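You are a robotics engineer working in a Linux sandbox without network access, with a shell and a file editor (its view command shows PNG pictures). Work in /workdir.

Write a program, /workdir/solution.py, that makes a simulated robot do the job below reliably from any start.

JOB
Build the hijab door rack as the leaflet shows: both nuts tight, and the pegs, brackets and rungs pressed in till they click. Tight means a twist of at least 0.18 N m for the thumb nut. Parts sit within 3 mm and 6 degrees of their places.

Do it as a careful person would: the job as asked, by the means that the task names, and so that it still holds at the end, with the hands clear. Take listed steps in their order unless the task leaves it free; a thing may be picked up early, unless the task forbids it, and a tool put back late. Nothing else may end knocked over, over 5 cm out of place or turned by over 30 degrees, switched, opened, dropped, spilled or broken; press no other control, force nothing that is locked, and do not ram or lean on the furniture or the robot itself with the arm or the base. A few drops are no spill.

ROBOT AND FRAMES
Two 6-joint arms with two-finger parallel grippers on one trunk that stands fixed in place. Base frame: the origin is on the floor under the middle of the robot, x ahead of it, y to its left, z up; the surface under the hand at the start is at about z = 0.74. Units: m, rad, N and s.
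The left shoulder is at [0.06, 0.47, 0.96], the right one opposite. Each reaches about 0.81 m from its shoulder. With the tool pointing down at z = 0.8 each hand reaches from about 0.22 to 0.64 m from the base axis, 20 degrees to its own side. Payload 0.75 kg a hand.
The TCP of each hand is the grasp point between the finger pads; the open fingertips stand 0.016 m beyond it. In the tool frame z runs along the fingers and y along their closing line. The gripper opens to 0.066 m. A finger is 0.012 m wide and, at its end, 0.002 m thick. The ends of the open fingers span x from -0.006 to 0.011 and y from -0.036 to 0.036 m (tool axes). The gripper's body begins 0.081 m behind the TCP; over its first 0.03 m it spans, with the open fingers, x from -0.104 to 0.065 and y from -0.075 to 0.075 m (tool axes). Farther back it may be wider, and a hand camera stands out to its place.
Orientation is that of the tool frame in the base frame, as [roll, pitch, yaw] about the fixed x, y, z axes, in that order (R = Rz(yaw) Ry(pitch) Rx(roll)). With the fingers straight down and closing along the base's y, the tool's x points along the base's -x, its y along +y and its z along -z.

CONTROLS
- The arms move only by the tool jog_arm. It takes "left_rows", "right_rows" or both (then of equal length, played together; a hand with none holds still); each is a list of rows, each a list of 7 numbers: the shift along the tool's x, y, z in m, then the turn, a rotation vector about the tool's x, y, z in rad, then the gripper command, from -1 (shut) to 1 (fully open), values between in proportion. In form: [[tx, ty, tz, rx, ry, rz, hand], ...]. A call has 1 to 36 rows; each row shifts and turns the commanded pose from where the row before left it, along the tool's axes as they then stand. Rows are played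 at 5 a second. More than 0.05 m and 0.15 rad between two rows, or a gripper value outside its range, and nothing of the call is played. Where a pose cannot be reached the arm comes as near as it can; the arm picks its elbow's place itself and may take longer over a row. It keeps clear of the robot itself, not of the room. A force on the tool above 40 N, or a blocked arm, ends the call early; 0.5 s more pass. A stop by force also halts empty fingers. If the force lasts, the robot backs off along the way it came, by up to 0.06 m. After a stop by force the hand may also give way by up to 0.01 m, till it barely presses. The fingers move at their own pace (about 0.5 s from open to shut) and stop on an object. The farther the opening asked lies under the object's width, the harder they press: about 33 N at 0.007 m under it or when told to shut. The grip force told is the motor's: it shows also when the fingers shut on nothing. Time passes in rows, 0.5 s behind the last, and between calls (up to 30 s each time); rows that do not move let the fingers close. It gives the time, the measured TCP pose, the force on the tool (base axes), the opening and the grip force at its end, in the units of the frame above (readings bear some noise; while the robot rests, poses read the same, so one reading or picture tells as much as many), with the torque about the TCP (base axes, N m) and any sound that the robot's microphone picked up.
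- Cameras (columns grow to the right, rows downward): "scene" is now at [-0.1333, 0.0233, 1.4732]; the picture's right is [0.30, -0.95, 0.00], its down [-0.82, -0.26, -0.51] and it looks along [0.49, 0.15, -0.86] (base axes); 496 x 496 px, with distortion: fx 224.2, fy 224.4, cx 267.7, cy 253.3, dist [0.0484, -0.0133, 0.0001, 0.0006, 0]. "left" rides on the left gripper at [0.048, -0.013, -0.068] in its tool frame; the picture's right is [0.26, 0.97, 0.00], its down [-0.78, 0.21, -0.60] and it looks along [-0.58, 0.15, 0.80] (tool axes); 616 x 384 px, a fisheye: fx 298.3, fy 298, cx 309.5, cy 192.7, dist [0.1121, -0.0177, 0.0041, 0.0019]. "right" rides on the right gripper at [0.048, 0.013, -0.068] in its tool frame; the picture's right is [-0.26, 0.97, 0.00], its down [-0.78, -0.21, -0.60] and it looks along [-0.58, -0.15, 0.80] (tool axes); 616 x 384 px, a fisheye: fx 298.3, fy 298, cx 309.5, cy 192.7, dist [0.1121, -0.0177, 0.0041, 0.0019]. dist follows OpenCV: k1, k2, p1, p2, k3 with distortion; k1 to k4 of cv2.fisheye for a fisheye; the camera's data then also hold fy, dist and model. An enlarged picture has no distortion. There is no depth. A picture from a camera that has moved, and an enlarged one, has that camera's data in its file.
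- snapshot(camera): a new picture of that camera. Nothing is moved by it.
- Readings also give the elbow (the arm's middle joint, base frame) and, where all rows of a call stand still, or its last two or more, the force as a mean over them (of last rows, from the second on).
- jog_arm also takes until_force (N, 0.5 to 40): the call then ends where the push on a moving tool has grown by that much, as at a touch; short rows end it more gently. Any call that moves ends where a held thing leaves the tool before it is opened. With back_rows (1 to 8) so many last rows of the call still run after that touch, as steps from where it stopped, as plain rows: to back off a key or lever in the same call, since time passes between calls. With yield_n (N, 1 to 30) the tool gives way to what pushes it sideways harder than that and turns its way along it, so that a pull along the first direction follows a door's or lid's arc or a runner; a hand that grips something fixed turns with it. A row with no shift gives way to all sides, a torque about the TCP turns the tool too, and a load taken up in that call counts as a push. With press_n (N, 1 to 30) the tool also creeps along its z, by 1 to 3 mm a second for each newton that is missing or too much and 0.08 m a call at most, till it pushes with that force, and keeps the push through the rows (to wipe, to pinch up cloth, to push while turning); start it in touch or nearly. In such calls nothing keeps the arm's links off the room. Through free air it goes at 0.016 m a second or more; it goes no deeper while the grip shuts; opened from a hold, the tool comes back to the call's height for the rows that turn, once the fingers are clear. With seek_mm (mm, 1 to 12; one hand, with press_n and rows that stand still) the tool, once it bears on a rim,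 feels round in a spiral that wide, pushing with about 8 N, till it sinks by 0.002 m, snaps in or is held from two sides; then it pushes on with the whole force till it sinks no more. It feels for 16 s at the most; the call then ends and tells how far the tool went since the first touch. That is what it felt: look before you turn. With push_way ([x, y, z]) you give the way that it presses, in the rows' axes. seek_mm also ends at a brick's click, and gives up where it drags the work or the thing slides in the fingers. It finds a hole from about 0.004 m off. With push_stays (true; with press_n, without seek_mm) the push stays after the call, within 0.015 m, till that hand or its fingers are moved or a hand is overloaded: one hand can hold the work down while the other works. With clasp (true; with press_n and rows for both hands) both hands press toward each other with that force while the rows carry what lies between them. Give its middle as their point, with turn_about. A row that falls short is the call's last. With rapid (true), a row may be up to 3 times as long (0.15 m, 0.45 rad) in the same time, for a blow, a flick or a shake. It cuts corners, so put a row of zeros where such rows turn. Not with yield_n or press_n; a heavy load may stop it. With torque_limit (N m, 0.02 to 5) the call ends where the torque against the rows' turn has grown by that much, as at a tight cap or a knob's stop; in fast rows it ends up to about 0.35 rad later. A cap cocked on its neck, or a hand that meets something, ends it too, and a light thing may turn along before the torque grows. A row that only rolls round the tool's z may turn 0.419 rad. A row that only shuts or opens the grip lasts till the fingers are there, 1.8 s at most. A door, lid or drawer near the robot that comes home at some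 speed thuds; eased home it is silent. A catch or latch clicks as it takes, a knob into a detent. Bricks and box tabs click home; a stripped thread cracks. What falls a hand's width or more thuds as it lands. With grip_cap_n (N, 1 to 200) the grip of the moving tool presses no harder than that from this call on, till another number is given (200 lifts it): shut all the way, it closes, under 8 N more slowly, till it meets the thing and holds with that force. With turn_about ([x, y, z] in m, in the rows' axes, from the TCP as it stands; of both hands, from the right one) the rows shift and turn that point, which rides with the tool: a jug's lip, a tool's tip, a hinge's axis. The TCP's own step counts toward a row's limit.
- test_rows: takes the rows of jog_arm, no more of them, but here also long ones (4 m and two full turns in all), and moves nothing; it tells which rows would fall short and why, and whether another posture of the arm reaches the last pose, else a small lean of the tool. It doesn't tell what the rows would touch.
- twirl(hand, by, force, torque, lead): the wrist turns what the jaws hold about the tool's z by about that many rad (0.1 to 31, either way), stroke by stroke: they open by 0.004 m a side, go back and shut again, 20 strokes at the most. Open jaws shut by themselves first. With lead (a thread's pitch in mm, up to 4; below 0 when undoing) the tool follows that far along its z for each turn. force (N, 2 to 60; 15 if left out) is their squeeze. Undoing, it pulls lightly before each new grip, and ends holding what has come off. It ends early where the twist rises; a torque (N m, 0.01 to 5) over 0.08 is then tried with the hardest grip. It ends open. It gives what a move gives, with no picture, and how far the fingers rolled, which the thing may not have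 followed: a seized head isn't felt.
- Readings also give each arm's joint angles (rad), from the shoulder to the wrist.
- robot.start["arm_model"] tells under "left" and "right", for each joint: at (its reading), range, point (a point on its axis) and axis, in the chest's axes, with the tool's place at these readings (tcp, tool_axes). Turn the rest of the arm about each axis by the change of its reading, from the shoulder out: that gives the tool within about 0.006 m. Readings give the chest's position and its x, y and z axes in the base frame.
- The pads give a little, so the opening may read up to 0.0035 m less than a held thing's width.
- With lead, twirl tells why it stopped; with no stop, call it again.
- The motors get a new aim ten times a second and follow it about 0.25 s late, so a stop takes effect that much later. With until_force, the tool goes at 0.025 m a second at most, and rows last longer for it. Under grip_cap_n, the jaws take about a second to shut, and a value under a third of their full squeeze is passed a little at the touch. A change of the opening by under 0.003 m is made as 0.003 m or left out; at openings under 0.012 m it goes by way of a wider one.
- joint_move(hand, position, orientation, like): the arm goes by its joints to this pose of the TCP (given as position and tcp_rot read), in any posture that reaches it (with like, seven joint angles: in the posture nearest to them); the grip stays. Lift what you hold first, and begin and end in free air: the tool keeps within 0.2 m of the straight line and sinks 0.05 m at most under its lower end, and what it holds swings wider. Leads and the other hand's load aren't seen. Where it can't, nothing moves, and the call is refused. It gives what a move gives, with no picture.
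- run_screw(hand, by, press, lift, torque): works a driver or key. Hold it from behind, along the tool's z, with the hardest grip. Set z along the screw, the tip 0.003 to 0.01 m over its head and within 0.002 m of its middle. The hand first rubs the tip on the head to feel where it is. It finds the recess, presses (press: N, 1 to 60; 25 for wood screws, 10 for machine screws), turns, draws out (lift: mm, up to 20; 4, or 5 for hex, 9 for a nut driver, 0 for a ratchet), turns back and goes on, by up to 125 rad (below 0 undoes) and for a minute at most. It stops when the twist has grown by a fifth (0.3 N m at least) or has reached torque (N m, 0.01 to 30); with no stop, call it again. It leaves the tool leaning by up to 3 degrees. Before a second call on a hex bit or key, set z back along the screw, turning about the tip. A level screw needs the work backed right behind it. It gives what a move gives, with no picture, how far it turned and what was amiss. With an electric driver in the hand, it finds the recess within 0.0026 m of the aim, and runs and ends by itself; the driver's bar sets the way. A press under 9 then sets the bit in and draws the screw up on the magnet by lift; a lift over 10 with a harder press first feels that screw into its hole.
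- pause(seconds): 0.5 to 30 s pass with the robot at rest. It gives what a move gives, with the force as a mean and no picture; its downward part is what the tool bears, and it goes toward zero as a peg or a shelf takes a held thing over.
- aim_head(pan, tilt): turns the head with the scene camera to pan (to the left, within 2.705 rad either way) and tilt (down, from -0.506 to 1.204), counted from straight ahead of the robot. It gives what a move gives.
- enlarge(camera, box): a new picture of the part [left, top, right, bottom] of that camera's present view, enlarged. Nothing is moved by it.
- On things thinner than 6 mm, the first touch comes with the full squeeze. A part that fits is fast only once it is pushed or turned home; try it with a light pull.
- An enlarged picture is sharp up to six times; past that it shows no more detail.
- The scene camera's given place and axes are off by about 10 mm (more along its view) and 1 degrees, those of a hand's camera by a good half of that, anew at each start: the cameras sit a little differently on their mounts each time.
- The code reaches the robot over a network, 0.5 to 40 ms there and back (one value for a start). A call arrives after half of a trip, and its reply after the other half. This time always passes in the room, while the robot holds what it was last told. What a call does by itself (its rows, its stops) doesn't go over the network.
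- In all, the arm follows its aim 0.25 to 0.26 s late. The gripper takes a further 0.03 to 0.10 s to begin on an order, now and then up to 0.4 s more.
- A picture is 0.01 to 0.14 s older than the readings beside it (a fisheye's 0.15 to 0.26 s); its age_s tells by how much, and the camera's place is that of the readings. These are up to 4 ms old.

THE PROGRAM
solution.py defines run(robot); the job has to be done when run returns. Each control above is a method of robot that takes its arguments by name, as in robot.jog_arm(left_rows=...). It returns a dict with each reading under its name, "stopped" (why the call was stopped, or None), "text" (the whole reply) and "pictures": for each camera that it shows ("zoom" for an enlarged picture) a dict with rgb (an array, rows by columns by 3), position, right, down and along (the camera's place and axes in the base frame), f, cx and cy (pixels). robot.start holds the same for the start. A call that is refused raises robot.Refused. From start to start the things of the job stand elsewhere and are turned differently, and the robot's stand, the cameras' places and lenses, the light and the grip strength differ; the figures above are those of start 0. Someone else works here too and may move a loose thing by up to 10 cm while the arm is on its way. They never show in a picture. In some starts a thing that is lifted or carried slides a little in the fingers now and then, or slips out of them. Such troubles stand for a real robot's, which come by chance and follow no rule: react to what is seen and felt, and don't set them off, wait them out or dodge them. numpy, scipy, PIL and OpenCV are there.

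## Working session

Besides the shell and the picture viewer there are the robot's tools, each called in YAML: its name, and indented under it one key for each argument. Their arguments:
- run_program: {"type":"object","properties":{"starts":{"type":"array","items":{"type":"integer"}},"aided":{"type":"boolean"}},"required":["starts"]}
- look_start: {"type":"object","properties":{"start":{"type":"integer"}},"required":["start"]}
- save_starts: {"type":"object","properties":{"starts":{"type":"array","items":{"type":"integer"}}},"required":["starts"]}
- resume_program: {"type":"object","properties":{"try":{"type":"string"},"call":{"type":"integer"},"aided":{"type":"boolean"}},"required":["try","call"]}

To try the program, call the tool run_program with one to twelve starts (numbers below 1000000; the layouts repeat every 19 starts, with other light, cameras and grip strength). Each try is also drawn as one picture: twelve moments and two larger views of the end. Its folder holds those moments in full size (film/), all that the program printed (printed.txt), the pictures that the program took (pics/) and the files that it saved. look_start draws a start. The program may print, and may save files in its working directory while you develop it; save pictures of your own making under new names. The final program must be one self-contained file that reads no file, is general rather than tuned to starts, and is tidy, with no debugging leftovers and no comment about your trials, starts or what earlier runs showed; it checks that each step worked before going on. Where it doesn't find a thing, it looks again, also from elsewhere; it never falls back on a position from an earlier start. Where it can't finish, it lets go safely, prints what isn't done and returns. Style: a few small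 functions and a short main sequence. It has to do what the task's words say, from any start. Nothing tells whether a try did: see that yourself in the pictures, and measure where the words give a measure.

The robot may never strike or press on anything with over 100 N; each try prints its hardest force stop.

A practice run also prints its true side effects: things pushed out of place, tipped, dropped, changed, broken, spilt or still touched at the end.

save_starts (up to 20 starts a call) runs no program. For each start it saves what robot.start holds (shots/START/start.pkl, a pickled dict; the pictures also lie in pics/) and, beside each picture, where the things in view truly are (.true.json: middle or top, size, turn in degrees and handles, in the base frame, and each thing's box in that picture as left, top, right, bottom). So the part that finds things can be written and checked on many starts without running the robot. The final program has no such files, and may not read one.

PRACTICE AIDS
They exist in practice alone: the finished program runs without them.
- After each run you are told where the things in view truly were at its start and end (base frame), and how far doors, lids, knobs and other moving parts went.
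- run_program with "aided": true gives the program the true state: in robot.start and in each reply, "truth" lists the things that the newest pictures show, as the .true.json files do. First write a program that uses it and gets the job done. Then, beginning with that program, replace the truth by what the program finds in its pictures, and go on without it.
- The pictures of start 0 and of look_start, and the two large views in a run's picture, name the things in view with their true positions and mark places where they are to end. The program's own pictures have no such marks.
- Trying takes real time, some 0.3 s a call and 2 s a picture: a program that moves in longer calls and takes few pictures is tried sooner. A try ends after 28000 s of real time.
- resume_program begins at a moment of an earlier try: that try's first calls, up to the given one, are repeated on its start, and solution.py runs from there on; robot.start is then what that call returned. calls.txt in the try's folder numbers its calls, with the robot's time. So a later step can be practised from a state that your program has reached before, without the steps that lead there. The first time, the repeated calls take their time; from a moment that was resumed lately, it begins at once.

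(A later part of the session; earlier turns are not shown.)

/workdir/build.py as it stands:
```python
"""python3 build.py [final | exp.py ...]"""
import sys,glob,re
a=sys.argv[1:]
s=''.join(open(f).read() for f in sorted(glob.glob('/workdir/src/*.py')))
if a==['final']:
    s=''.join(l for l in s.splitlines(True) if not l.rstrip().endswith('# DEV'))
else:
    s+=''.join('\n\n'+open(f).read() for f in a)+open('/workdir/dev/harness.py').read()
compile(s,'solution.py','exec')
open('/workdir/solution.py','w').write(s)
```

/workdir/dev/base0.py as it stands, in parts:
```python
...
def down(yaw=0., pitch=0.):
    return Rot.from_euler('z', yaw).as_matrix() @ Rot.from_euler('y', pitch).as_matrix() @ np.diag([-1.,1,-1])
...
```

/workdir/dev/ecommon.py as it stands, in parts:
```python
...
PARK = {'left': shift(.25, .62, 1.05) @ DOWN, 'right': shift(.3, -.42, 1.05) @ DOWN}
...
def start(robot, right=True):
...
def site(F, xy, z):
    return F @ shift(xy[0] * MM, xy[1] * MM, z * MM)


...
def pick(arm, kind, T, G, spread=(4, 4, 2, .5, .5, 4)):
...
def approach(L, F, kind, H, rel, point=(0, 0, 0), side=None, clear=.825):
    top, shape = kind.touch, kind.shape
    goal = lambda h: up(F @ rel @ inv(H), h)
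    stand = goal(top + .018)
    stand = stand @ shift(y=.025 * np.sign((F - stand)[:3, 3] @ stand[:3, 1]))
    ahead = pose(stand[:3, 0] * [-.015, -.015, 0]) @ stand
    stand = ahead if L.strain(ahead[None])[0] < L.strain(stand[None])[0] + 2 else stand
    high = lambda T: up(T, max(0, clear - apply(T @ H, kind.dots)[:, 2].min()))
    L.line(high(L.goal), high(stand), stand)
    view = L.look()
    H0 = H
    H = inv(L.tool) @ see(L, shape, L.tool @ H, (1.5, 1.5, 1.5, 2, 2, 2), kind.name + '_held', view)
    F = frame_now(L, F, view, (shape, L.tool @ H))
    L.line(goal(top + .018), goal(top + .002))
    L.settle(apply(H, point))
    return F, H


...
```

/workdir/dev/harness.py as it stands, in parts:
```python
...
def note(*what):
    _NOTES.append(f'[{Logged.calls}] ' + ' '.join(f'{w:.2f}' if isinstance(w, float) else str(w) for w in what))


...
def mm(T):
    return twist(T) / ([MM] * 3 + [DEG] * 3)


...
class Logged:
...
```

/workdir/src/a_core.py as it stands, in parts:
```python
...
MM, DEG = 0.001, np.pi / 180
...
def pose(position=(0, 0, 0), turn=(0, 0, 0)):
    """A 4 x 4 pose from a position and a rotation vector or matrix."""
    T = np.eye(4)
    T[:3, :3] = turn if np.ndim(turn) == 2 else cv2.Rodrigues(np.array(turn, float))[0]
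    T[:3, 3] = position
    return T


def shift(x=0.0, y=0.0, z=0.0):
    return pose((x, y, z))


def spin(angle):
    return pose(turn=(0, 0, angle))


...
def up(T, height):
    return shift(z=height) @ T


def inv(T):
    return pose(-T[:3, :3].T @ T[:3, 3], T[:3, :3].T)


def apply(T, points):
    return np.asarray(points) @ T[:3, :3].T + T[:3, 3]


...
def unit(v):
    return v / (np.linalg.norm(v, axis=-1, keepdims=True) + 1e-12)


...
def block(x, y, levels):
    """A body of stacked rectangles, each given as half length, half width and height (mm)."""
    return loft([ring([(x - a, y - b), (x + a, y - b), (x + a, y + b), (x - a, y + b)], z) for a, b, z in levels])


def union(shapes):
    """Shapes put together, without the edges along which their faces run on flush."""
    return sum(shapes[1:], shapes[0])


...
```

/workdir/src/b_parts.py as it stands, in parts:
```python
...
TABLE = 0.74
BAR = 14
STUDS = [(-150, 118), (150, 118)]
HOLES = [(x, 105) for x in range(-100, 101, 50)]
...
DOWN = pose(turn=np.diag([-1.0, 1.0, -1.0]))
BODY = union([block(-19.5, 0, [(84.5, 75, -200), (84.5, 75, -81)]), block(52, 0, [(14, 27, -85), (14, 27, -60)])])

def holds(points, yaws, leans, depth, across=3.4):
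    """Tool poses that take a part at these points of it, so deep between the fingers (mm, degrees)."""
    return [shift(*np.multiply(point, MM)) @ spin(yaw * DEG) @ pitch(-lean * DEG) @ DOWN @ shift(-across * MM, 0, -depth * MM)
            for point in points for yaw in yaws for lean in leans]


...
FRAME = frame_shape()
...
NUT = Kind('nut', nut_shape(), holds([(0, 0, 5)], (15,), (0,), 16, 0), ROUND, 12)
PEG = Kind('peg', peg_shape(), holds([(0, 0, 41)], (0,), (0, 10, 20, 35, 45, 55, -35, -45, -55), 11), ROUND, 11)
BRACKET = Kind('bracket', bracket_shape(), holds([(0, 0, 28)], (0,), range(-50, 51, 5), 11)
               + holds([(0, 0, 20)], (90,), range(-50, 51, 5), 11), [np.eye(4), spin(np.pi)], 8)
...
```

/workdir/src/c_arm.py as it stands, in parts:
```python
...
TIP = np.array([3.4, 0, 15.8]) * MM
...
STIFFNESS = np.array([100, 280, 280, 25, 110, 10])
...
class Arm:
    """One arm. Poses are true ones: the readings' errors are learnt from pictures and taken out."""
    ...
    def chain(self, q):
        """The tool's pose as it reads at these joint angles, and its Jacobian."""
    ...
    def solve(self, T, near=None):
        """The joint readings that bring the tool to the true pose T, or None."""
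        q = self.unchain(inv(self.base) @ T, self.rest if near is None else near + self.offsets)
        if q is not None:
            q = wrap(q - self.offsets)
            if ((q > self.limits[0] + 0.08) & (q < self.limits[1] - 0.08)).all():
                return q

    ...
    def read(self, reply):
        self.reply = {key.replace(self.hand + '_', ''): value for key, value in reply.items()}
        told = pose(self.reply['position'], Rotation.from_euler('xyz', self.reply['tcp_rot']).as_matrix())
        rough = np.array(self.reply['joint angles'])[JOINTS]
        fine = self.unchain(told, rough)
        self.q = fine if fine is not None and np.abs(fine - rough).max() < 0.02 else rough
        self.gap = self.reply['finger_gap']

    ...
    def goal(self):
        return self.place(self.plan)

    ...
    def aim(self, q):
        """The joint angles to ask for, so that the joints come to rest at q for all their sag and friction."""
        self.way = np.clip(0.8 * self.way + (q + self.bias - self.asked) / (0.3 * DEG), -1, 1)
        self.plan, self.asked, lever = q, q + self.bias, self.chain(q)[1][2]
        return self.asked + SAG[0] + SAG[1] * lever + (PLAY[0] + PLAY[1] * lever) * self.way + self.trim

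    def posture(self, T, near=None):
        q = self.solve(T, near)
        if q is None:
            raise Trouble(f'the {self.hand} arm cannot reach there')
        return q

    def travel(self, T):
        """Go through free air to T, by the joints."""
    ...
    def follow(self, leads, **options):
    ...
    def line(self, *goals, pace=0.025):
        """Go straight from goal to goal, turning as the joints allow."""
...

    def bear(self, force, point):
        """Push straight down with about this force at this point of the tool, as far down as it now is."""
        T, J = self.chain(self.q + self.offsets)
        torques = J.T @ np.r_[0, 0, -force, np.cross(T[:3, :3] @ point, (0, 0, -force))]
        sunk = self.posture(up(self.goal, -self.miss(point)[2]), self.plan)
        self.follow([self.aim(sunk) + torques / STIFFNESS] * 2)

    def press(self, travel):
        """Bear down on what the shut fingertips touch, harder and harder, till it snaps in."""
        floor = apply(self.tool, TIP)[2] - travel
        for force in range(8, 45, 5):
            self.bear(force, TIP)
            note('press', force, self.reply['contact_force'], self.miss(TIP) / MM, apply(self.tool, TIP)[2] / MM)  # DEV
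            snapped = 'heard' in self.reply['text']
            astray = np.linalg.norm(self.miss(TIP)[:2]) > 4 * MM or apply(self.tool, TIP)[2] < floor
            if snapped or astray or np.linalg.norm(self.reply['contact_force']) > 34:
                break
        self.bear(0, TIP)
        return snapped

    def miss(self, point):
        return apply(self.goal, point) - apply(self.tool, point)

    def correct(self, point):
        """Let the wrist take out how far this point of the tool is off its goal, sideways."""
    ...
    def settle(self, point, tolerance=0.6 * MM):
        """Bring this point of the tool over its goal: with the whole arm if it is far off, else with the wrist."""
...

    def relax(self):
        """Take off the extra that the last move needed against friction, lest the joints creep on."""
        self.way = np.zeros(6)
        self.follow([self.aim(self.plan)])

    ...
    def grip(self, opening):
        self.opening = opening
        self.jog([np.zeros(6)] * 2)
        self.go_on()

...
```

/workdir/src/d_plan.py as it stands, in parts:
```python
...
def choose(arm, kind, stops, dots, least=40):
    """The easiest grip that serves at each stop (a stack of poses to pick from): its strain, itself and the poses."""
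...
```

```bash
cd /workdir && python3 - <<'E'
s=open('src/b_parts.py').read()
s=s.replace("BODY = union([block(-19.5, 0, [(84.5, 75, -200), (84.5, 75, -81)]), block(52, 0, [(14, 27, -85), (14, 27, -60)])])",
"BODY = union([block(0, 0, [(38, 75, -200), (38, 75, -81)]), block(-19.5, 0, [(84.5, 28, -200), (84.5, 28, -81)]),\n              block(52, 0, [(14, 27, -85), (14, 27, -60)])])")
open('src/b_parts.py','w').write(s)
s=open('src/c_arm.py').read()
a=s.index('    def bear(self'); b=s.index('    def press(self')
s=s[:a]+'''    def bear(self, forces, point):
        """Push with about these forces in turn at this point of the tool, as far down as it now is."""
        T, J = self.chain(self.q + self.offsets)
        lever = T[:3, :3] @ point
        rest = self.aim(self.posture(up(self.goal, -self.miss(point)[2]), self.plan))
        self.follow([rest + J.T @ np.r_[force, np.cross(lever, force)] / STIFFNESS for force in forces])

'''+s[b:]
s=s.replace("self.bear(force, TIP)","self.bear([(0, 0, -force)] * 2, TIP)").replace("self.bear(0, TIP)","self.bear([(0, 0, 0)], TIP)")
s=s.replace('''    def relax(self):''','''    def hover(self, point, level):
        """Come down till this point of the tool is just over that level, and true to its goal sideways."""
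        for _ in range(10):
            gap, aside = apply(self.tool, point)[2] - level, np.linalg.norm(self.miss(point)[:2])
            note('hover', gap / MM, self.miss(point) / MM, self.trim[3:5] / DEG)  # DEV
            if gap < 0.7 * MM:
                self.line(up(self.goal, 2 * MM - gap))
            elif aside > max(0.6 * MM, gap / 4):
                self.correct(point)
            elif gap > 3 * MM:
                self.line(up(self.goal, (2 * MM - gap) * 0.7))
            else:
                break
        return apply(self.tool, point)[2] - level

    def relax(self):''')
open('src/c_arm.py','w').write(s)
s=open('dev/ecommon.py').read()
s=s.replace('''    L.line(high(L.goal), high(stand), stand)
''','''    L.bias, L.trim = np.zeros(6), np.zeros(6)
    L.line(high(L.goal), high(stand), stand)
''').replace('''    L.line(goal(top + .018), goal(top + .002))
    L.settle(apply(H, point))
''','''    L.line(goal(top + .018), goal(top + .006))
''')
open('dev/ecommon.py','w').write(s)
E
cat > dev/e13.py <<'E'
def trials(arm, F, kind, H, rel, point, count):
    for k in range(count):
        F0 = F
        F, H = approach(arm, F, kind, H, rel, point=point, clear=.79)
        p = apply(H, point)
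        level = apply(F @ rel, point)[2] + kind.touch
        state = lambda: np.r_[arm.miss(p)[:2], apply(arm.tool, p)[2] - level] / MM
        n = Logged.calls
        gap = arm.hover(p, level)
        out = [Logged.calls - n, state()]
        arm.line(up(arm.goal, -gap - .002))
        out.append(state())
        if k % 2:
            arm.bear([(0, 0, -4)] * 2, p)
            out.append(state())
            arm.bear([(2 * np.cos(a), 2 * np.sin(a), -4) for a in np.arange(12) * np.pi / 3] + [(0, 0, -4)], p)
            out.append(state())
        else:
            for _ in range(2):
                arm.line(up(arm.goal, -.002))
                out.append(state())
        note('TRIAL', kind.name, 'AB'[k % 2], 'moved', mm(inv(F0) @ F)[:2].round(1), *[np.round(o, 1) for o in out])
        arm.line(up(arm.goal, .012))
    return F, H


def run(robot):
    L, R, F, loose, scene = start(robot)
    dots = apply(F, FRAME.dots())
    x = round(loose['plate'][0][0, 3], 2)
    N = shift(*{.5: (.32, .421), .49: (.318, .528)}.get(x, (.318, .516)), TABLE)
    H = pick(L, NUT, N @ spin(-15 * DEG), NUT.grips[0], (4, 4, 1, .5, .5, 10))
    F, H = trials(L, F, NUT, H, site(np.eye(4), STUDS[0], BAR + 4) @ spin(75 * DEG), (0, 0, 0), 10)
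    L.line(up(L.goal, .04), up(N @ NUT.grips[0], .08), N @ NUT.grips[0])
    L.grip(.045)
    L.line(up(L.goal, .08))
    _, G, P, S = choose(L, PEG, [loose['peg'][0] @ PEG.turns, site(F, HOLES[3], BAR) @ PEG.turns], dots)
    H = pick(L, PEG, P, G)
    F, H = trials(L, F, PEG, H, inv(F) @ S, (0, 0, -.011), 10)
    L.line(up(L.goal, .08))
    L.travel(PARK['left'])
    B = sorted(loose['bracket'], key=lambda T: np.linalg.norm(T[:2, 3] - R.points[0, :2]))
    _, G, P, S = choose(R, BRACKET, [B[0] @ BRACKET.turns, site(F, (150, 35), BAR) @ BRACKET.turns], dots)
    H = pick(R, BRACKET, P, G)
    F, H = trials(R, F, BRACKET, H, inv(F) @ S, (0, 0, 0), 10)
    robot.aim_head(pan=0, tilt=-.4)
E
python3 build.py dev/ecommon.py dev/e13.py
```

```text
(no output)
```

run_program:
  starts: [0,6]
  aided: true

```text
start 0: the program ran to its end; ended at 496 s after 519 calls; force stops 0; side effects: rack bracket1 is still touched; rack peg0 is still touched; picture: runs/031_start0/film.png
truly, at the start (base frame, m): rack frame middle [0.501, 0.216, 0.755], turned -87.0 degrees; hanging plate middle [0.499, 0.559, 0.755], turned -85.0 degrees; hanging plate middle [0.596, 0.568, 0.755], turned -85.0 degrees; rung bracket middle [0.448, -0.211, 0.761], turned -89.0 degrees; rung bracket middle [0.359, -0.174, 0.761], turned -100.0 degrees; rung bracket middle [0.494, -0.184, 0.761], turned -83.0 degrees; rung bracket middle [0.483, -0.146, 0.761], turned -86.0 degrees; rung bracket middle [0.612, -0.178, 0.761], turned -90.0 degrees; rung bracket middle [0.554, -0.183, 0.761], turned -98.0 degrees; rung middle [0.455, -0.009, 0.759], turned 1.0 degrees; rung middle [0.456, -0.057, 0.759], turned 1.0 degrees; rung middle [0.456, -0.105, 0.759], turned 1.0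 degrees; scarf peg middle [0.379, 0.457, 0.773], turned 82.0 degrees; scarf peg middle [0.432, 0.45, 0.773], turned 82.0 degrees; scarf peg middle [0.486, 0.442, 0.773], turned 82.0 degrees; scarf peg middle [0.539, 0.435, 0.773], turned 82.0 degrees
truly, at the end (base frame, m): rack frame middle [0.343, 0.41, 0.768], turned -2.0 degrees; rung bracket middle [0.448, -0.211, 0.761], turned -89.0 degrees; rung bracket middle [0.409, 0.08, 0.79], turned -83.0 degrees; rung bracket middle [0.494, -0.184, 0.761], turned -83.0 degrees; rung bracket middle [0.483, -0.146, 0.761], turned -86.0 degrees; rung bracket middle [0.612, -0.178, 0.761], turned -90.0 degrees; rung bracket middle [0.554, -0.183, 0.761], turned -98.0 degrees; rung middle [0.455, -0.009, 0.759], turned 1.0 degrees; rung middle [0.456, -0.057, 0.759], turned 1.0 degrees; rung middle [0.456, -0.105, 0.759], turned 1.0 degrees; scarf peg middle [0.248, 0.62, 1.02], turned 76.0 degrees; scarf peg middle [0.414, 0.488, 0.758], turned -63.0 degrees; scarf peg middle [0.487, 0.497, 0.75], turned 41.0 degrees; scarf peg middle [0.548, 0.46, 0.758], turned -159.0 degrees; scarf peg middle [0.592, 0.427, 0.773], turned 82.0 degrees; thumb nut middle [0.322, 0.423, 0.746], turned 128.0 degrees

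start 6: the program ran to its end; ended at 444 s after 476 calls; force stops 0; side effects: rack bracket0 is still touched; rack peg0 is still touched; picture: runs/031_start6/film.png
truly, at the start (base frame, m): rack frame middle [0.464, 0.217, 0.755], turned -96.0 degrees; hanging plate middle [0.489, 0.575, 0.755], turned -94.0 degrees; hanging plate middle [0.587, 0.568, 0.755], turned -94.0 degrees; rung bracket middle [0.33, -0.185, 0.761], turned -101.0 degrees; rung bracket middle [0.377, -0.187, 0.761], turned -83.0 degrees; rung bracket middle [0.422, -0.176, 0.761], turned -104.0 degrees; rung bracket middle [0.499, -0.15, 0.761], turned -73.0 degrees; rung bracket middle [0.663, -0.085, 0.761], turned -87.0 degrees; rung bracket middle [0.621, -0.193, 0.761], turned -55.0 degrees; rung middle [0.438, -0.006, 0.759], turned 3.0 degrees; rung middle [0.44, -0.054, 0.759], turned 3.0 degrees; rung middle [0.442, -0.102, 0.759], turned 3.0 degrees; scarf peg middle [0.368, 0.442, 0.773], turned 93.0 degrees; scarf peg middle [0.422, 0.445, 0.773], turned 93.0 degrees; scarf peg middle [0.476, 0.448, 0.773], turned 93.0 degrees; scarf peg middle [0.53, 0.451, 0.773], turned 93.0 degrees
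truly, at the end (base frame, m): rack frame middle [0.429, 0.246, 0.762], turned -101.0 degrees; hanging plate middle [0.489, 0.575, 0.755], turned -94.0 degrees; hanging plate middle [0.587, 0.568, 0.755], turned -94.0 degrees; rung bracket middle [0.417, 0.103, 0.776], turned -87.0 degrees; rung bracket middle [0.377, -0.187, 0.761], turned -83.0 degrees; rung bracket middle [0.422, -0.176, 0.761], turned -104.0 degrees; rung bracket middle [0.499, -0.15, 0.761], turned -73.0 degrees; rung bracket middle [0.663, -0.085, 0.761], turned -87.0 degrees; rung bracket middle [0.621, -0.193, 0.761], turned -55.0 degrees; rung middle [0.438, -0.006, 0.759], turned 3.0 degrees; rung middle [0.44, -0.054, 0.759], turned 3.0 degrees; rung middle [0.442, -0.102, 0.759], turned 3.0 degrees; scarf peg middle [0.256, 0.622, 1.022], turned 77.0 degrees; scarf peg middle [0.512, 0.419, 0.75], turned -87.0 degrees; scarf peg middle [0.474, 0.447, 0.774], turned 93.0 degrees; scarf peg middle [0.528, 0.45, 0.774], turned 93.0 degrees
{self.hand} arm cannot reach there')
<run_path>.Trouble: the right arm cannot reach there
```

```bash
cd /workdir && grep -hE "TRIAL|Trouble|>>" runs/031_start{0,6}/notes.txt | sed -e 's/TRIAL //; s/  */ /g; s/\[ /[/g' | cut -c1-150
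```

```text
[76] nut A moved [0.1 -0.1] 4 [-0.4 -0.4 1.5] [-0.9 -0.3 -0.5] [-1.1 -0.3 -0.7] [-1.1 -0.3 -3.5]
[91] nut B moved [-0.3 -0.5] 7 [0.5 0.1 1.1] [-3.4 1.2 0.6] [-3.6 1.2 0.2] [-3.9 1.2 0.2]
[101] nut A moved [0.1 0.2] 2 [-0.3 0.1 1.5] [-0.9 0.2 -0.3] [-1.1 0.2 -1.8] [-0.5 0.1 -4.9]
[116] nut B moved [1.8 0.4] 7 [0.1 0.2 0.9] [0.4 0.2 -0.3] [0.9 -0. -4.4] [-0.2 0.1 -4.7]
[128] nut A moved [0.7 -0.6] 4 [0.6 -0.1 2.9] [0. 0. -1.6] [0.3 0. -3.6] [-0.2 -0. -5.7]
[144] nut B moved [0.2 -2.6] 8 [0.4 0.1 1.5] [-1.7 0.3 1.3] [-2.1 0.2 0.7] [-2.4 0.2 0.6]
[155] nut A moved [0. -0.1] 3 [0.2 -0.2 0.8] [0.5 -0. -2.3] [0.1 -0.1 -4.2] [0.7 -0.6 -5.9]
[166] nut B moved [-1.4 -0.5] 3 [0.5 -0.3 2.6] [-0.7 -0.1 -0.7] [-0.5 -0.4 -4.4] [-0.2 -0.6 -6.2]
[177] nut A moved [-0.6 -0.7] 3 [-0.3 0.5 2.4] [-1. 0.4 -2.7] [-1. 0.5 -4.1] [-1.6 0.5 -6. ]
[188] nut B moved [-0.2 -0.7] 3 [0.6 -0.1 1.5] [0.2 -0.1 -0.9] [-0.9 -0.3 -6.1] [-0.8 -0.4 -6.5]
[219] peg A moved [-0.7 0.3] 10 [0. 1.3 2.8] [-0.8 1.5 0.8] [-0.2 1. 0.4] [-0.3 1. 0.4]
[237] peg B moved [-0.1 0.2] 10 [1.1 -0.6 4.2] [-0.4 0.3 -0.6] [-0.4 0.3 -2.7] [-0.8 1. -5.3]
[245] peg A moved [-0.1 1.3] 0 [0.7 -0.1 2.9] [0.8 0.1 -1.8] [0.3 -0. -2.5] [0.1 0.2 -2.5]
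[254] peg B moved [1.7 -4.3] 1 [0.5 0.1 1.5] [-0.2 0.4 0.4] [0.6 -0.4 -2.8] [-0.2 0.2 -5.2]
[272] peg A moved [0.1 1.2] 10 [-0.3 -0.6 2. ] [-2.2 1.4 1.9] [-2.3 1.7 0. ] [-2.4 1.6 -1.4]
[288] peg B moved [1. 0.4] 8 [0.1 -0.5 2.2] [-3.7 2.5 1.9] [-3.8 2.9 1.3] [-4.1 3.3 1.2]
[301] peg A moved [4.1 -1.7] 5 [0. 0.5 0.9] [-1.6 1.7 0.1] [-1.7 1.7 -0. ] [-2.2 2. -0.2]
[313] peg B moved [0.7 0.1] 4 [-0.1 0.3 1.2] [-1.5 1.1 0.1] [-1.7 1.1 -3.1] [-1.6 0.9 -4.9]
[322] peg A moved [2.3 -2.4] 1 [0.4 0.3 2.1] [0.6 0.1 -0.4] [1. -0.3 -2.3] [1.3 -0.3 -4.1]
[340] peg B moved [-0.2 -4. ] 10 [1.3 -0.9 1.2] [0.8 -0.8 0.2] [0.8 -0.6 -2.9] [-0.4 -0.1 -5. ]
[365] bracket A moved [-0.8 1.3] 6 [-0.3 -0.1 2.1] [-0.8 -0.2 0.7] [-1.1 -0.4 0. ] [-0.7 0.1 -3.4]
[379] bracket B moved [-0.8 1. ] 6 [0.1 0.3 1.4] [-0.2 0.8 -0.8] [1. 3.9 -6.9] [3.2 5.3 -21.1]
[391] bracket A moved [-0.8 0.9] 4 [0.6 0.2 2.5] [0.5 0.2 -0.2] [1.2 1.3 -2.9] [1.1 1.1 -3. ]
[409] bracket B moved [-1.3 1.9] 10 [0.1 -0.2 6.2] [-1.1 -0.1 -2.7] [-1.5 2.5 -11.1] [3.9 -0.3 -20.2]
[427] bracket A moved [-1. 1.4] 10 [-0.7 0.3 4.3] [-0.2 0. -2. ] [-0.8 -0.7 -2.7] [-0.8 -0.7 -3. ]
[445] bracket B moved [-0.9 0.5] 10 [-0.5 -0. 3.4] [-1. -0.9 2.2] [-0.3 2.4 -2.2] [0.6 7.2 -16.1]
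[463] bracket A moved [-1.5 0. ] 10 [0.3 1.5 -0. ] [0.1 1.3 0.1] [-0.3 0.8 0.2] [-1.8 -0.5 0.7]
[481] bracket B moved [-0.2 0.6] 10 [1.4 1.8 -0.4] [0.8 1.6 -1.4] [2.8 5.1 -12.1] [1.3 1. -17. ]
[499] bracket A moved [-0.5 0. ] 10 [0.6 -1. 2.8] [0.8 -1.3 -0.6] [2.3 0.4 -5.2] [2.9 1.1 -8.1]
[517] bracket B moved [-1.2 -0.1] 10 [0.3 -0.9 7.5] [-1.5 -1.6 3.2] [1. 1.6 0.8] [2. 6.4 -13.2]
[81] nut A moved [-0.5 0.3] 8 [0.5 0.3 2.7] [-2. 0.5 0.5] [-2.1 0.4 -0.7] [-2.1 0.4 -0.9]
[93] nut B moved [0.1 0.4] 4 [-0.3 -0.5 1.7] [-1. -0.4 -0.9] [1.2 -0.9 -6. ] [0.5 -1. -6.1]
[105] nut A moved [-1.5 2.9] 4 [-0.1 0.3 1.3] [-1.4 0.4 -0.5] [-1.4 0.6 -2.9] [-1.2 0.2 -5.3]
[123] nut B moved [-0.2 1.9] 10 [0.2 -0.9 2.9] [-1. -0.7 -1.1] [-0.7 -0.2 -5. ] [-0.8 -0.3 -6.3]
[132] nut A moved [-0.6 -0.9] 1 [0.5 0.2 2.2] [0.5 0.2 -2.1] [0.2 -0. -4.7] [0.8 -0. -6.1]
[150] nut B moved [0.1 -0.9] 10 [-0.8 -0.4 1.4] [-1.2 0.8 0.1] [-2.1 0.6 -1.6] [-2. -0.6 -6.6]
[164] nut A moved [-1.2 0.3] 6 [0.3 0.4 2.8] [-2.2 0.9 1.8] [-2.2 1.1 -0.2] [-2.3 1.1 -0.3]
[173] nut B moved [0.1 0.1] 1 [-0.2 -0.4 2.8] [-0.2 -0.5 -2. ] [1.5 -0.9 -6.2] [1.2 -1. -6.5]
[191] nut A moved [-0.6 -1.1] 10 [0.3 -0. 4.4] [0.4 0.1 -2. ] [1.1 -0.1 -4.7] [0.8 0.1 -6.3]
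[209] nut B moved [-1. -1.3] 10 [-1.1 0.8 3.6] [-3.5 0.6 -0.2] [-3.9 0.5 -0.7] [-4.4 0.4 -0.9]
[238] peg A moved [0.4 0.1] 9 [-0.2 0.2 2.2] [-5.4 2.8 2.1] [-5.4 2.6 0.4] [-5.7 2.8 0.4]
[255] peg B moved [0.3 0. ] 9 [-0.4 -0.4 1.8] [-2. 2. 1.4] [-2. 1.8 0.5] [-2.6 1.8 0.2]
[273] peg A moved [-0.3 -0.2] 10 [0.5 -1.1 0.8] [0.2 -0.1 -0.3] [0. -0.4 -1.1] [0.1 -0.5 -2. ]
[291] peg B moved [-0.9 -1.2] 10 [1.8 -0.3 1.9] [0.5 0.5 1.4] [-0.4 0.6 -1.9] [-0.7 0.5 -5.1]
[309] peg A moved [-3.4 1.5] 10 [-0.7 -0.7 6.6] [-1.6 0.9 5.1] [-0.7 -0.3 -2. ] [0. -0.6 -5.6]
[326] peg B moved [-1.5 -0.3] 9 [0.2 0.5 1.6] [-1.2 1.4 0.8] [-0.2 -0.7 -6.7] [-0.6 -0.1 -8.5]
[335] peg A moved [-1.9 0.7] 1 [-0.3 -0.3 2.7] [-0.2 -0.3 -1.8] [-0.3 -0.3 -2.3] [-0.3 -0.3 -2.3]
[344] peg B moved [-1.9 0.8] 1 [0.1 -0.1 2.5] [0.2 -0.3 -1.9] [0.3 -0.2 -2.2] [0.6 -0.6 -2.3]
[362] peg A moved [-2.2 0.1] 10 [0.3 0.1 0. ] [0.5 -0.1 0.1] [-0.6 0.9 -1.1] [-0.6 0.8 -1.1]
[376] peg B moved [-1.2 0.3] 6 [0.4 -0.4 2.3] [-0.8 -0.1 0.1] [-1.3 0.2 -1.9] [-1.2 0.2 -2.3]
[407] bracket A moved [-3.2 1.7] 10 [-0.6 -1. 6. ] [-0.8 -1.5 5.9] [-1.1 -1.8 6. ] [-1.5 -2.6 6. ]
[425] bracket B moved [-2.1 1.8] 10 [-2.6 -1.6 7.9] [-2.9 -2. 7.7] [0.5 4.9 8.3] [5. 5.5 8.3]
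[443] bracket A moved [-1.2 1.2] 10 [-2.1 -3.5 9.3] [-2.1 -3.5 9.3] [-2.4 -3.9 9.1] [-2.6 -5. 8.8]
[461] bracket B moved [-1.2 1.5] 10 [-2.5 -2.8 11.4] [-3. -4.3 11.3] [-0.9 5.7 11.4] [1.3 8. 11.2]
 raise Trouble(f'the {self.hand} arm cannot reach there')
<run_path>.Trouble: the right arm cannot reach there
```

```bash
cd /workdir
cat > dev/e14.py <<'E'
def run(robot):
    L, R = Arm(robot, 'left'), Arm(robot, 'right')
    for a in (L, R):
        a.travel(PARK[a.hand])
    sites = [(L, (.478, .37, .87), -20, 0), (L, (.465, .12, .88), -40, 0), (L, (.478, .07, .86), -45, 0), (L, (.33, .37, .87), 0, 0),
             (R, (.395, .07, .87), 90, 25), (R, (.27, .07, .87), 90, 5)]
    for arm, p, yaw, lean in sites:
        if arm is R and L:
            L.travel(PARK['left']); L = None
        T = holds([np.array(p) / MM], (yaw,), (lean,), 0)[0]
        arm.travel(up(T, .03))
        point = np.array([0, 0, .03])
        want = apply(T, point)
        out = unit(T[:3, 3] - arm.points[0])
        side = np.cross([0, 0, 1], out)
        for variant, (lift, aside, pace) in enumerate([(.012, .006, .025), (.012, .006, .005), (.012, 0, .005)]):
            off, a, b = np.zeros(3), [], []
            for k in range(7):
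                G = pose(off) @ T
                arm.line(pose(side * aside + [0, 0, lift]) @ G, G, pace=pace)
                miss = want - apply(arm.tool, point)
                off += .7 * miss
                arm.line(up(G, -.004))
                step = want - apply(arm.tool, point) - miss
                a.append(miss / MM); b.append(step / MM)
            a, b = np.array(a), np.array(b)
            note('ILC', arm.hand[0], p[:2], variant, 'aside', np.linalg.norm(a[:, :2], axis=1).round(1), 'z', a[2:, 2].std().round(1), 'step', b.mean(0).round(1), b.std(0).round(1))
    robot.aim_head(pan=0, tilt=-.4)
E
python3 build.py dev/ecommon.py dev/e14.py
```

```text
(no output)
```

run_program:
  starts: [0,6]

```text
start 0: the program ran to its end; ended at 316 s after 262 calls; force stops 0; side effects: none; picture: runs/032_start0/film.png
truly, at the start (base frame, m): rack frame middle [0.501, 0.216, 0.755], turned -87.0 degrees; hanging plate middle [0.499, 0.559, 0.755], turned -85.0 degrees; hanging plate middle [0.596, 0.568, 0.755], turned -85.0 degrees; rung bracket middle [0.448, -0.211, 0.761], turned -89.0 degrees; rung bracket middle [0.359, -0.174, 0.761], turned -100.0 degrees; rung bracket middle [0.494, -0.184, 0.761], turned -83.0 degrees; rung bracket middle [0.483, -0.146, 0.761], turned -86.0 degrees; rung bracket middle [0.612, -0.178, 0.761], turned -90.0 degrees; rung bracket middle [0.554, -0.183, 0.761], turned -98.0 degrees; rung middle [0.455, -0.009, 0.759], turned 1.0 degrees; rung middle [0.456, -0.057, 0.759], turned 1.0 degrees; rung middle [0.456, -0.105, 0.759], turned 1.0 degrees; scarf peg middle [0.379, 0.457, 0.773], turned 82.0 degrees; scarf peg middle [0.432, 0.45, 0.773], turned 82.0 degrees; scarf peg middle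 [0.486, 0.442, 0.773], turned 82.0 degrees; scarf peg middle [0.539, 0.435, 0.773], turned 82.0 degrees
truly, at the end (base frame, m): rack frame middle [0.501, 0.216, 0.755], turned -87.0 degrees; hanging plate middle [0.499, 0.559, 0.755], turned -85.0 degrees; hanging plate middle [0.596, 0.568, 0.755], turned -85.0 degrees; rung bracket middle [0.448, -0.211, 0.761], turned -89.0 degrees; rung bracket middle [0.359, -0.174, 0.761], turned -100.0 degrees; rung bracket middle [0.494, -0.184, 0.761], turned -83.0 degrees; rung bracket middle [0.483, -0.146, 0.761], turned -86.0 degrees; rung middle [0.455, -0.009, 0.759], turned 1.0 degrees; rung middle [0.456, -0.057, 0.759], turned 1.0 degrees; rung middle [0.456, -0.105, 0.759], turned 1.0 degrees; scarf peg middle [0.379, 0.457, 0.773], turned 82.0 degrees; scarf peg middle [0.432, 0.45, 0.773], turned 82.0 degrees; scarf peg middle [0.486, 0.442, 0.773], turned 82.0 degrees; scarf peg middle [0.539, 0.435, 0.773], turned 82.0 degrees; scarf peg middle [0.593, 0.427, 0.773], turned 82.0 degrees; thumb nut middle [0.304, 0.507, 0.746], turned 99.0 degrees

start 6: the program ran to its end; ended at 310 s after 262 calls; force stops 0; side effects: none; picture: runs/032_start6/film.png
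truly, at the start (base frame, m): rack frame middle [0.464, 0.217, 0.755], turned -96.0 degrees; hanging plate middle [0.489, 0.575, 0.755], turned -94.0 degrees; hanging plate middle [0.587, 0.568, 0.755], turned -94.0 degrees; rung bracket middle [0.33, -0.185, 0.761], turned -101.0 degrees; rung bracket middle [0.377, -0.187, 0.761], turned -83.0 degrees; rung bracket middle [0.422, -0.176, 0.761], turned -104.0 degrees; rung bracket middle [0.499, -0.15, 0.761], turned -73.0 degrees; rung bracket middle [0.663, -0.085, 0.761], turned -87.0 degrees; rung bracket middle [0.621, -0.193, 0.761], turned -55.0 degrees; rung middle [0.438, -0.006, 0.759], turned 3.0 degrees; rung middle [0.44, -0.054, 0.759], turned 3.0 degrees; rung middle [0.442, -0.102, 0.759], turned 3.0 degrees; scarf peg middle [0.368, 0.442, 0.773], turned 93.0 degrees; scarf peg middle [0.422, 0.445, 0.773], turned 93.0 degrees; scarf peg middle [0.476, 0.448, 0.773], turned 93.0 degrees; scarf peg middle [0.53, 0.451, 0.773], turned 93.0 degrees
truly, at the end (base frame, m): rack frame middle [0.464, 0.217, 0.755], turned -96.0 degrees; hanging plate middle [0.489, 0.575, 0.755], turned -94.0 degrees; hanging plate middle [0.587, 0.568, 0.755], turned -94.0 degrees; rung bracket middle [0.422, -0.176, 0.761], turned -104.0 degrees; rung bracket middle [0.499, -0.15, 0.761], turned -73.0 degrees; rung bracket middle [0.663, -0.085, 0.761], turned -87.0 degrees; rung bracket middle [0.621, -0.193, 0.761], turned -55.0 degrees; rung middle [0.438, -0.006, 0.759], turned 3.0 degrees; rung middle [0.44, -0.054, 0.759], turned 3.0 degrees; rung middle [0.442, -0.102, 0.759], turned 3.0 degrees; scarf peg middle [0.368, 0.442, 0.773], turned 93.0 degrees; scarf peg middle [0.422, 0.445, 0.773], turned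 93.0 degrees; scarf peg middle [0.476, 0.448, 0.773], turned 93.0 degrees; scarf peg middle [0.53, 0.451, 0.773], turned 93.0 degrees; scarf peg middle [0.583, 0.454, 0.773], turned 93.0 degrees; thumb nut middle [0.318, 0.528, 0.746], turned 96.0 degrees
```

```bash
cd /workdir && grep -hE "ILC|Trouble|>>" runs/032_start{0,6}/notes.txt | sed -e 's/.*ILC //; s/  */ /g; s/\[ /[/g' | cut -c1-150
```

```text
l (0.478, 0.37) 0 aside [0.7 2.2 1.4 2.5 0.9 0.8 0.9] z 0.50 step [-0.2 0.7 3.9] [0.5 0.4 0.6]
l (0.478, 0.37) 1 aside [1.7 1.5 1.2 1.6 2.2 2.7 2.4] z 1.00 step [0.3 0.1 4.4] [1.1 0.2 1.1]
l (0.478, 0.37) 2 aside [0.6 1. 1.7 1.1 1.1 0.3 0.8] z 1.30 step [0.3 -0.1 4. ] [0.5 0.2 0.6]
l (0.465, 0.12) 0 aside [3. 1.7 3. 0.6 3.8 1.9 4.3] z 4.40 step [0.3 0.7 2.4] [0.6 0.7 1.7]
l (0.465, 0.12) 1 aside [2.8 1.2 0.9 1.5 2. 1.9 2.3] z 0.50 step [-0.2 0.3 3.9] [0.3 0.3 0.8]
l (0.465, 0.12) 2 aside [1.6 1. 0.8 0.9 0.9 0.3 0.3] z 0.80 step [-0.2 0. 3.6] [0.2 0.3 0.6]
l (0.478, 0.07) 0 aside [1.5 2.7 1.2 0.4 2.2 1.8 1.4] z 2.40 step [0.2 0.5 3.8] [0.8 0.6 1.6]
l (0.478, 0.07) 1 aside [1.5 1.6 1.1 1.5 1. 1.3 1.7] z 3.90 step [-0.1 0.4 3.2] [0.2 0.3 1.7]
l (0.478, 0.07) 2 aside [0.9 0.8 1.6 0.3 2.1 0.6 2.1] z 4.50 step [-0.1 0.1 3.7] [0.9 0.7 1.8]
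l (0.33, 0.37) 0 aside [0.3 1. 2.4 1.5 1.1 1.3 2.3] z 1.10 step [0.2 0.5 4.2] [0.7 0.5 0.7]
l (0.33, 0.37) 1 aside [0.3 1.4 0.8 0.9 0.4 0.6 0.2] z 0.80 step [-0.1 -0. 4.3] [0.3 0.2 0.6]
l (0.33, 0.37) 2 aside [1.6 1.1 1. 0.8 0.3 2.2 0.7] z 0.40 step [-0.1 -0. 4. ] [0.6 0.3 0.5]
r (0.395, 0.07) 0 aside [2. 1.3 1.7 5. 3.2 0.1 2.4] z 2.40 step [-0.5 0.4 3.5] [0.6 0.3 1.2]
r (0.395, 0.07) 1 aside [2.7 0.8 0.6 1. 1.4 3. 1.8] z 1.60 step [-0.5 0.1 3.5] [0.4 0.5 1.2]
r (0.395, 0.07) 2 aside [2.5 1.1 0.5 1.6 2.3 0.8 0.5] z 1.00 step [0. 0.2 3.7] [0.7 0.8 2. ]
r (0.27, 0.07) 0 aside [1.4 1.4 1.2 2.5 1.5 3.1 3.7] z 4.30 step [-0.5 0.4 4.6] [0.4 0.6 1.8]
r (0.27, 0.07) 1 aside [1.5 1.9 2.2 0.5 0.7 3.5 1.5] z 2.50 step [-0.1 0. 3.7] [0.5 0.7 1.9]
r (0.27, 0.07) 2 aside [0.1 1.3 0.6 2. 0.5 1. 1.6] z 3.70 step [0. -0.2 3.9] [0.3 0.8 2.3]
l (0.478, 0.37) 0 aside [1. 0.3 0.2 0.4 1.3 0.3 0.2] z 0.20 step [0.3 0.4 3.9] [0.3 0.2 0.7]
l (0.478, 0.37) 1 aside [1.7 0.3 0.7 1.5 0.9 0.9 1.2] z 0.40 step [-0. 0.1 3.6] [0.4 0.2 0.3]
l (0.478, 0.37) 2 aside [0.4 0.5 0.4 0.2 0.2 0.4 0.7] z 0.30 step [-0. 0.1 4.1] [0.5 0.2 0.5]
l (0.465, 0.12) 0 aside [1.2 0.5 1.5 0.6 0.8 0.3 0.9] z 1.90 step [0. 0.3 2.5] [0.5 0.2 0.9]
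l (0.465, 0.12) 1 aside [2.2 0.7 0.7 1.2 1.2 0.7 1.5] z 1.60 step [0. 0.2 3.1] [0.3 0.3 0.5]
l (0.465, 0.12) 2 aside [0.7 1.8 0.9 0.4 0.9 0.7 0.7] z 1.00 step [-0.3 0.1 2.9] [0.4 0.5 0.7]
l (0.478, 0.07) 0 aside [2.8 1.4 1.4 0.5 0.7 0.9 3.2] z 4.80 step [0.4 0. 3. ] [0.8 1.1 2.5]
l (0.478, 0.07) 1 aside [0.8 0.9 0.5 0.9 0.7 1. 1.2] z 4.80 step [0.5 -0.3 5.3] [0.8 0.7 3.6]
l (0.478, 0.07) 2 aside [1.3 1.2 0.8 0.2 0.7 0.9 0.4] z 1.80 step [0.5 -0.3 4.1] [0.5 0.6 1.9]
l (0.33, 0.37) 0 aside [0.3 1.1 1.1 1.6 0.3 0.5 1. ] z 0.40 step [0. 0.3 4.5] [0.6 0.4 0.2]
l (0.33, 0.37) 1 aside [0.6 0.5 1.1 0.5 1.5 0.5 0.3] z 0.40 step [0.3 0.2 4.3] [0.3 0.3 0.4]
l (0.33, 0.37) 2 aside [0.4 0.9 0.2 0.1 1. 0.3 0.4] z 0.20 step [-0. 0. 4.2] [0.5 0.2 0.5]
r (0.395, 0.07) 0 aside [1.3 0.7 0.9 0.6 0.1 0.2 1.2] z 1.90 step [-0.8 0.4 3.6] [0.3 0.2 0.8]
r (0.395, 0.07) 1 aside [1. 0.5 0.4 1.7 2. 1.2 1.2] z 2.70 step [-0.1 0.1 4. ] [0.4 0.7 1.1]
r (0.395, 0.07) 2 aside [0.5 0. 2.9 1.5 1. 0.1 1. ] z 3.50 step [-0.2 -0.1 3.4] [0.3 0.5 1.2]
r (0.27, 0.07) 0 aside [0.9 1.8 1.5 0.3 1.7 1.7 1.2] z 3.20 step [-0.9 -0.1 3.3] [0.4 0.7 1.9]
r (0.27, 0.07) 1 aside [1.3 1. 1.2 2. 0.9 0.8 0.4] z 1.90 step [-0. 0.4 4.3] [0.2 0.4 0.7]
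r (0.27, 0.07) 2 aside [0.5 1.4 0.4 0.5 0.5 0.4 0.5] z 1.10 step [0.2 0.4 3.8] [0.5 1. 2.1]
```

```bash
cd /workdir
cat > dev/e14.py <<'E'
def steer(self, point, miss, drop, W, gain):
    T, J = self.chain(self.q + self.offsets)
    sway = (J[:3] + np.cross(J[3:].T, T[:3, :3] @ point).T) * W
    fix = np.r_[miss[:2], 0] * gain
    fix = fix * min(1, 1.5 * MM / np.linalg.norm(fix))
    self.bias = self.bias + W * (sway.T @ np.linalg.solve(sway @ sway.T + 1e-5 * np.eye(3), fix))
    self.line(up(self.goal, -drop))


def run(robot):
    L, R = Arm(robot, 'left'), Arm(robot, 'right')
    for a in (L, R):
        a.travel(PARK[a.hand])
    sites = [(L, (.478, .37, .83), -20, 0), (L, (.465, .12, .85), -40, 0), (L, (.478, .07, .82), -45, 0),
             (R, (.395, .07, .83), 90, 25), (R, (.27, .07, .83), 90, 5)]
    for arm, p, yaw, lean in sites:
        if arm is R and L:
            L.travel(up(L.goal, .1)); L.travel(PARK['left']); L = None
        T = holds([np.array(p) / MM], (yaw,), (lean,), 0)[0]
        arm.travel(up(T, .03))
        point = np.array([0, 0, .03])
        for variant, (W, gain, drop) in enumerate([((.1, 1, 1, 2, 0, 0), .7, .003), ((.1, 1, 1, 2, 2, 0), .7, .003), ((1, 1, 1, 0, 0, 0), .7, .003), ((.1, 1, 1, 2, 0, 0), .6, .002)]):
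            a = []
            for k in range(4):
                arm.bias = np.zeros(6)
                arm.line(up(T, .03), up(T, .018))
                b = []
                for j in range(7):
                    b.append(np.linalg.norm(arm.miss(point)[:2]) / MM)
                    steer(arm, point, arm.miss(point), drop, np.array(W), gain)
                a.append(b + [np.linalg.norm(arm.miss(point)[:2]) / MM])
            a = np.array(a)
            note('GL', arm.hand[0], p[:2], variant, np.sqrt((a ** 2).mean(0)).round(1), 'late rms', np.sqrt((a[:, 4:] ** 2).mean()))
    robot.aim_head(pan=0, tilt=-.4)
E
python3 build.py dev/ecommon.py dev/e14.py
```

```text
(no output)
```

run_program:
  starts: [0,6]
  aided: true

```text
start 0: the program ran to its end; ended at 525 s after 650 calls; force stops 0; side effects: none; picture: runs/033_start0/film.png
truly, at the start (base frame, m): rack frame middle [0.501, 0.216, 0.755], turned -87.0 degrees; hanging plate middle [0.499, 0.559, 0.755], turned -85.0 degrees; hanging plate middle [0.596, 0.568, 0.755], turned -85.0 degrees; rung bracket middle [0.448, -0.211, 0.761], turned -89.0 degrees; rung bracket middle [0.359, -0.174, 0.761], turned -100.0 degrees; rung bracket middle [0.494, -0.184, 0.761], turned -83.0 degrees; rung bracket middle [0.483, -0.146, 0.761], turned -86.0 degrees; rung bracket middle [0.612, -0.178, 0.761], turned -90.0 degrees; rung bracket middle [0.554, -0.183, 0.761], turned -98.0 degrees; rung middle [0.455, -0.009, 0.759], turned 1.0 degrees; rung middle [0.456, -0.057, 0.759], turned 1.0 degrees; rung middle [0.456, -0.105, 0.759], turned 1.0 degrees; scarf peg middle [0.379, 0.457, 0.773], turned 82.0 degrees; scarf peg middle [0.432, 0.45, 0.773], turned 82.0 degrees;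 scarf peg middle [0.486, 0.442, 0.773], turned 82.0 degrees; scarf peg middle [0.539, 0.435, 0.773], turned 82.0 degrees
truly, at the end (base frame, m): rack frame middle [0.501, 0.216, 0.755], turned -87.0 degrees; hanging plate middle [0.499, 0.559, 0.755], turned -85.0 degrees; hanging plate middle [0.596, 0.568, 0.755], turned -85.0 degrees; rung bracket middle [0.448, -0.211, 0.761], turned -89.0 degrees; rung bracket middle [0.359, -0.174, 0.761], turned -100.0 degrees; rung bracket middle [0.494, -0.184, 0.761], turned -83.0 degrees; rung bracket middle [0.483, -0.146, 0.761], turned -86.0 degrees; rung middle [0.455, -0.009, 0.759], turned 1.0 degrees; rung middle [0.456, -0.057, 0.759], turned 1.0 degrees; rung middle [0.456, -0.105, 0.759], turned 1.0 degrees; scarf peg middle [0.379, 0.457, 0.773], turned 82.0 degrees; scarf peg middle [0.432, 0.45, 0.773], turned 82.0 degrees; scarf peg middle [0.486, 0.442, 0.773], turned 82.0 degrees; scarf peg middle [0.539, 0.435, 0.773], turned 82.0 degrees; scarf peg middle [0.593, 0.427, 0.773], turned 82.0 degrees; thumb nut middle [0.304, 0.507, 0.746], turned 99.0 degrees

start 6: the program ran to its end; ended at 514 s after 650 calls; force stops 0; side effects: none; picture: runs/033_start6/film.png
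truly, at the start (base frame, m): rack frame middle [0.464, 0.217, 0.755], turned -96.0 degrees; hanging plate middle [0.489, 0.575, 0.755], turned -94.0 degrees; hanging plate middle [0.587, 0.568, 0.755], turned -94.0 degrees; rung bracket middle [0.33, -0.185, 0.761], turned -101.0 degrees; rung bracket middle [0.377, -0.187, 0.761], turned -83.0 degrees; rung bracket middle [0.422, -0.176, 0.761], turned -104.0 degrees; rung bracket middle [0.499, -0.15, 0.761], turned -73.0 degrees; rung bracket middle [0.663, -0.085, 0.761], turned -87.0 degrees; rung bracket middle [0.621, -0.193, 0.761], turned -55.0 degrees; rung middle [0.438, -0.006, 0.759], turned 3.0 degrees; rung middle [0.44, -0.054, 0.759], turned 3.0 degrees; rung middle [0.442, -0.102, 0.759], turned 3.0 degrees; scarf peg middle [0.368, 0.442, 0.773], turned 93.0 degrees; scarf peg middle [0.422, 0.445, 0.773], turned 93.0 degrees; scarf peg middle [0.476, 0.448, 0.773], turned 93.0 degrees; scarf peg middle [0.53, 0.451, 0.773], turned 93.0 degrees
truly, at the end (base frame, m): rack frame middle [0.464, 0.217, 0.755], turned -96.0 degrees; hanging plate middle [0.489, 0.575, 0.755], turned -94.0 degrees; hanging plate middle [0.587, 0.568, 0.755], turned -94.0 degrees; rung bracket middle [0.422, -0.176, 0.761], turned -104.0 degrees; rung bracket middle [0.499, -0.15, 0.761], turned -73.0 degrees; rung bracket middle [0.663, -0.085, 0.761], turned -87.0 degrees; rung bracket middle [0.621, -0.193, 0.761], turned -55.0 degrees; rung middle [0.438, -0.006, 0.759], turned 3.0 degrees; rung middle [0.44, -0.054, 0.759], turned 3.0 degrees; rung middle [0.442, -0.102, 0.759], turned 3.0 degrees; scarf peg middle [0.368, 0.442, 0.773], turned 93.0 degrees; scarf peg middle [0.422, 0.445, 0.773], turned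 93.0 degrees; scarf peg middle [0.476, 0.448, 0.773], turned 93.0 degrees; scarf peg middle [0.53, 0.451, 0.773], turned 93.0 degrees; scarf peg middle [0.583, 0.454, 0.773], turned 93.0 degrees; thumb nut middle [0.318, 0.528, 0.746], turned 96.0 degrees
```

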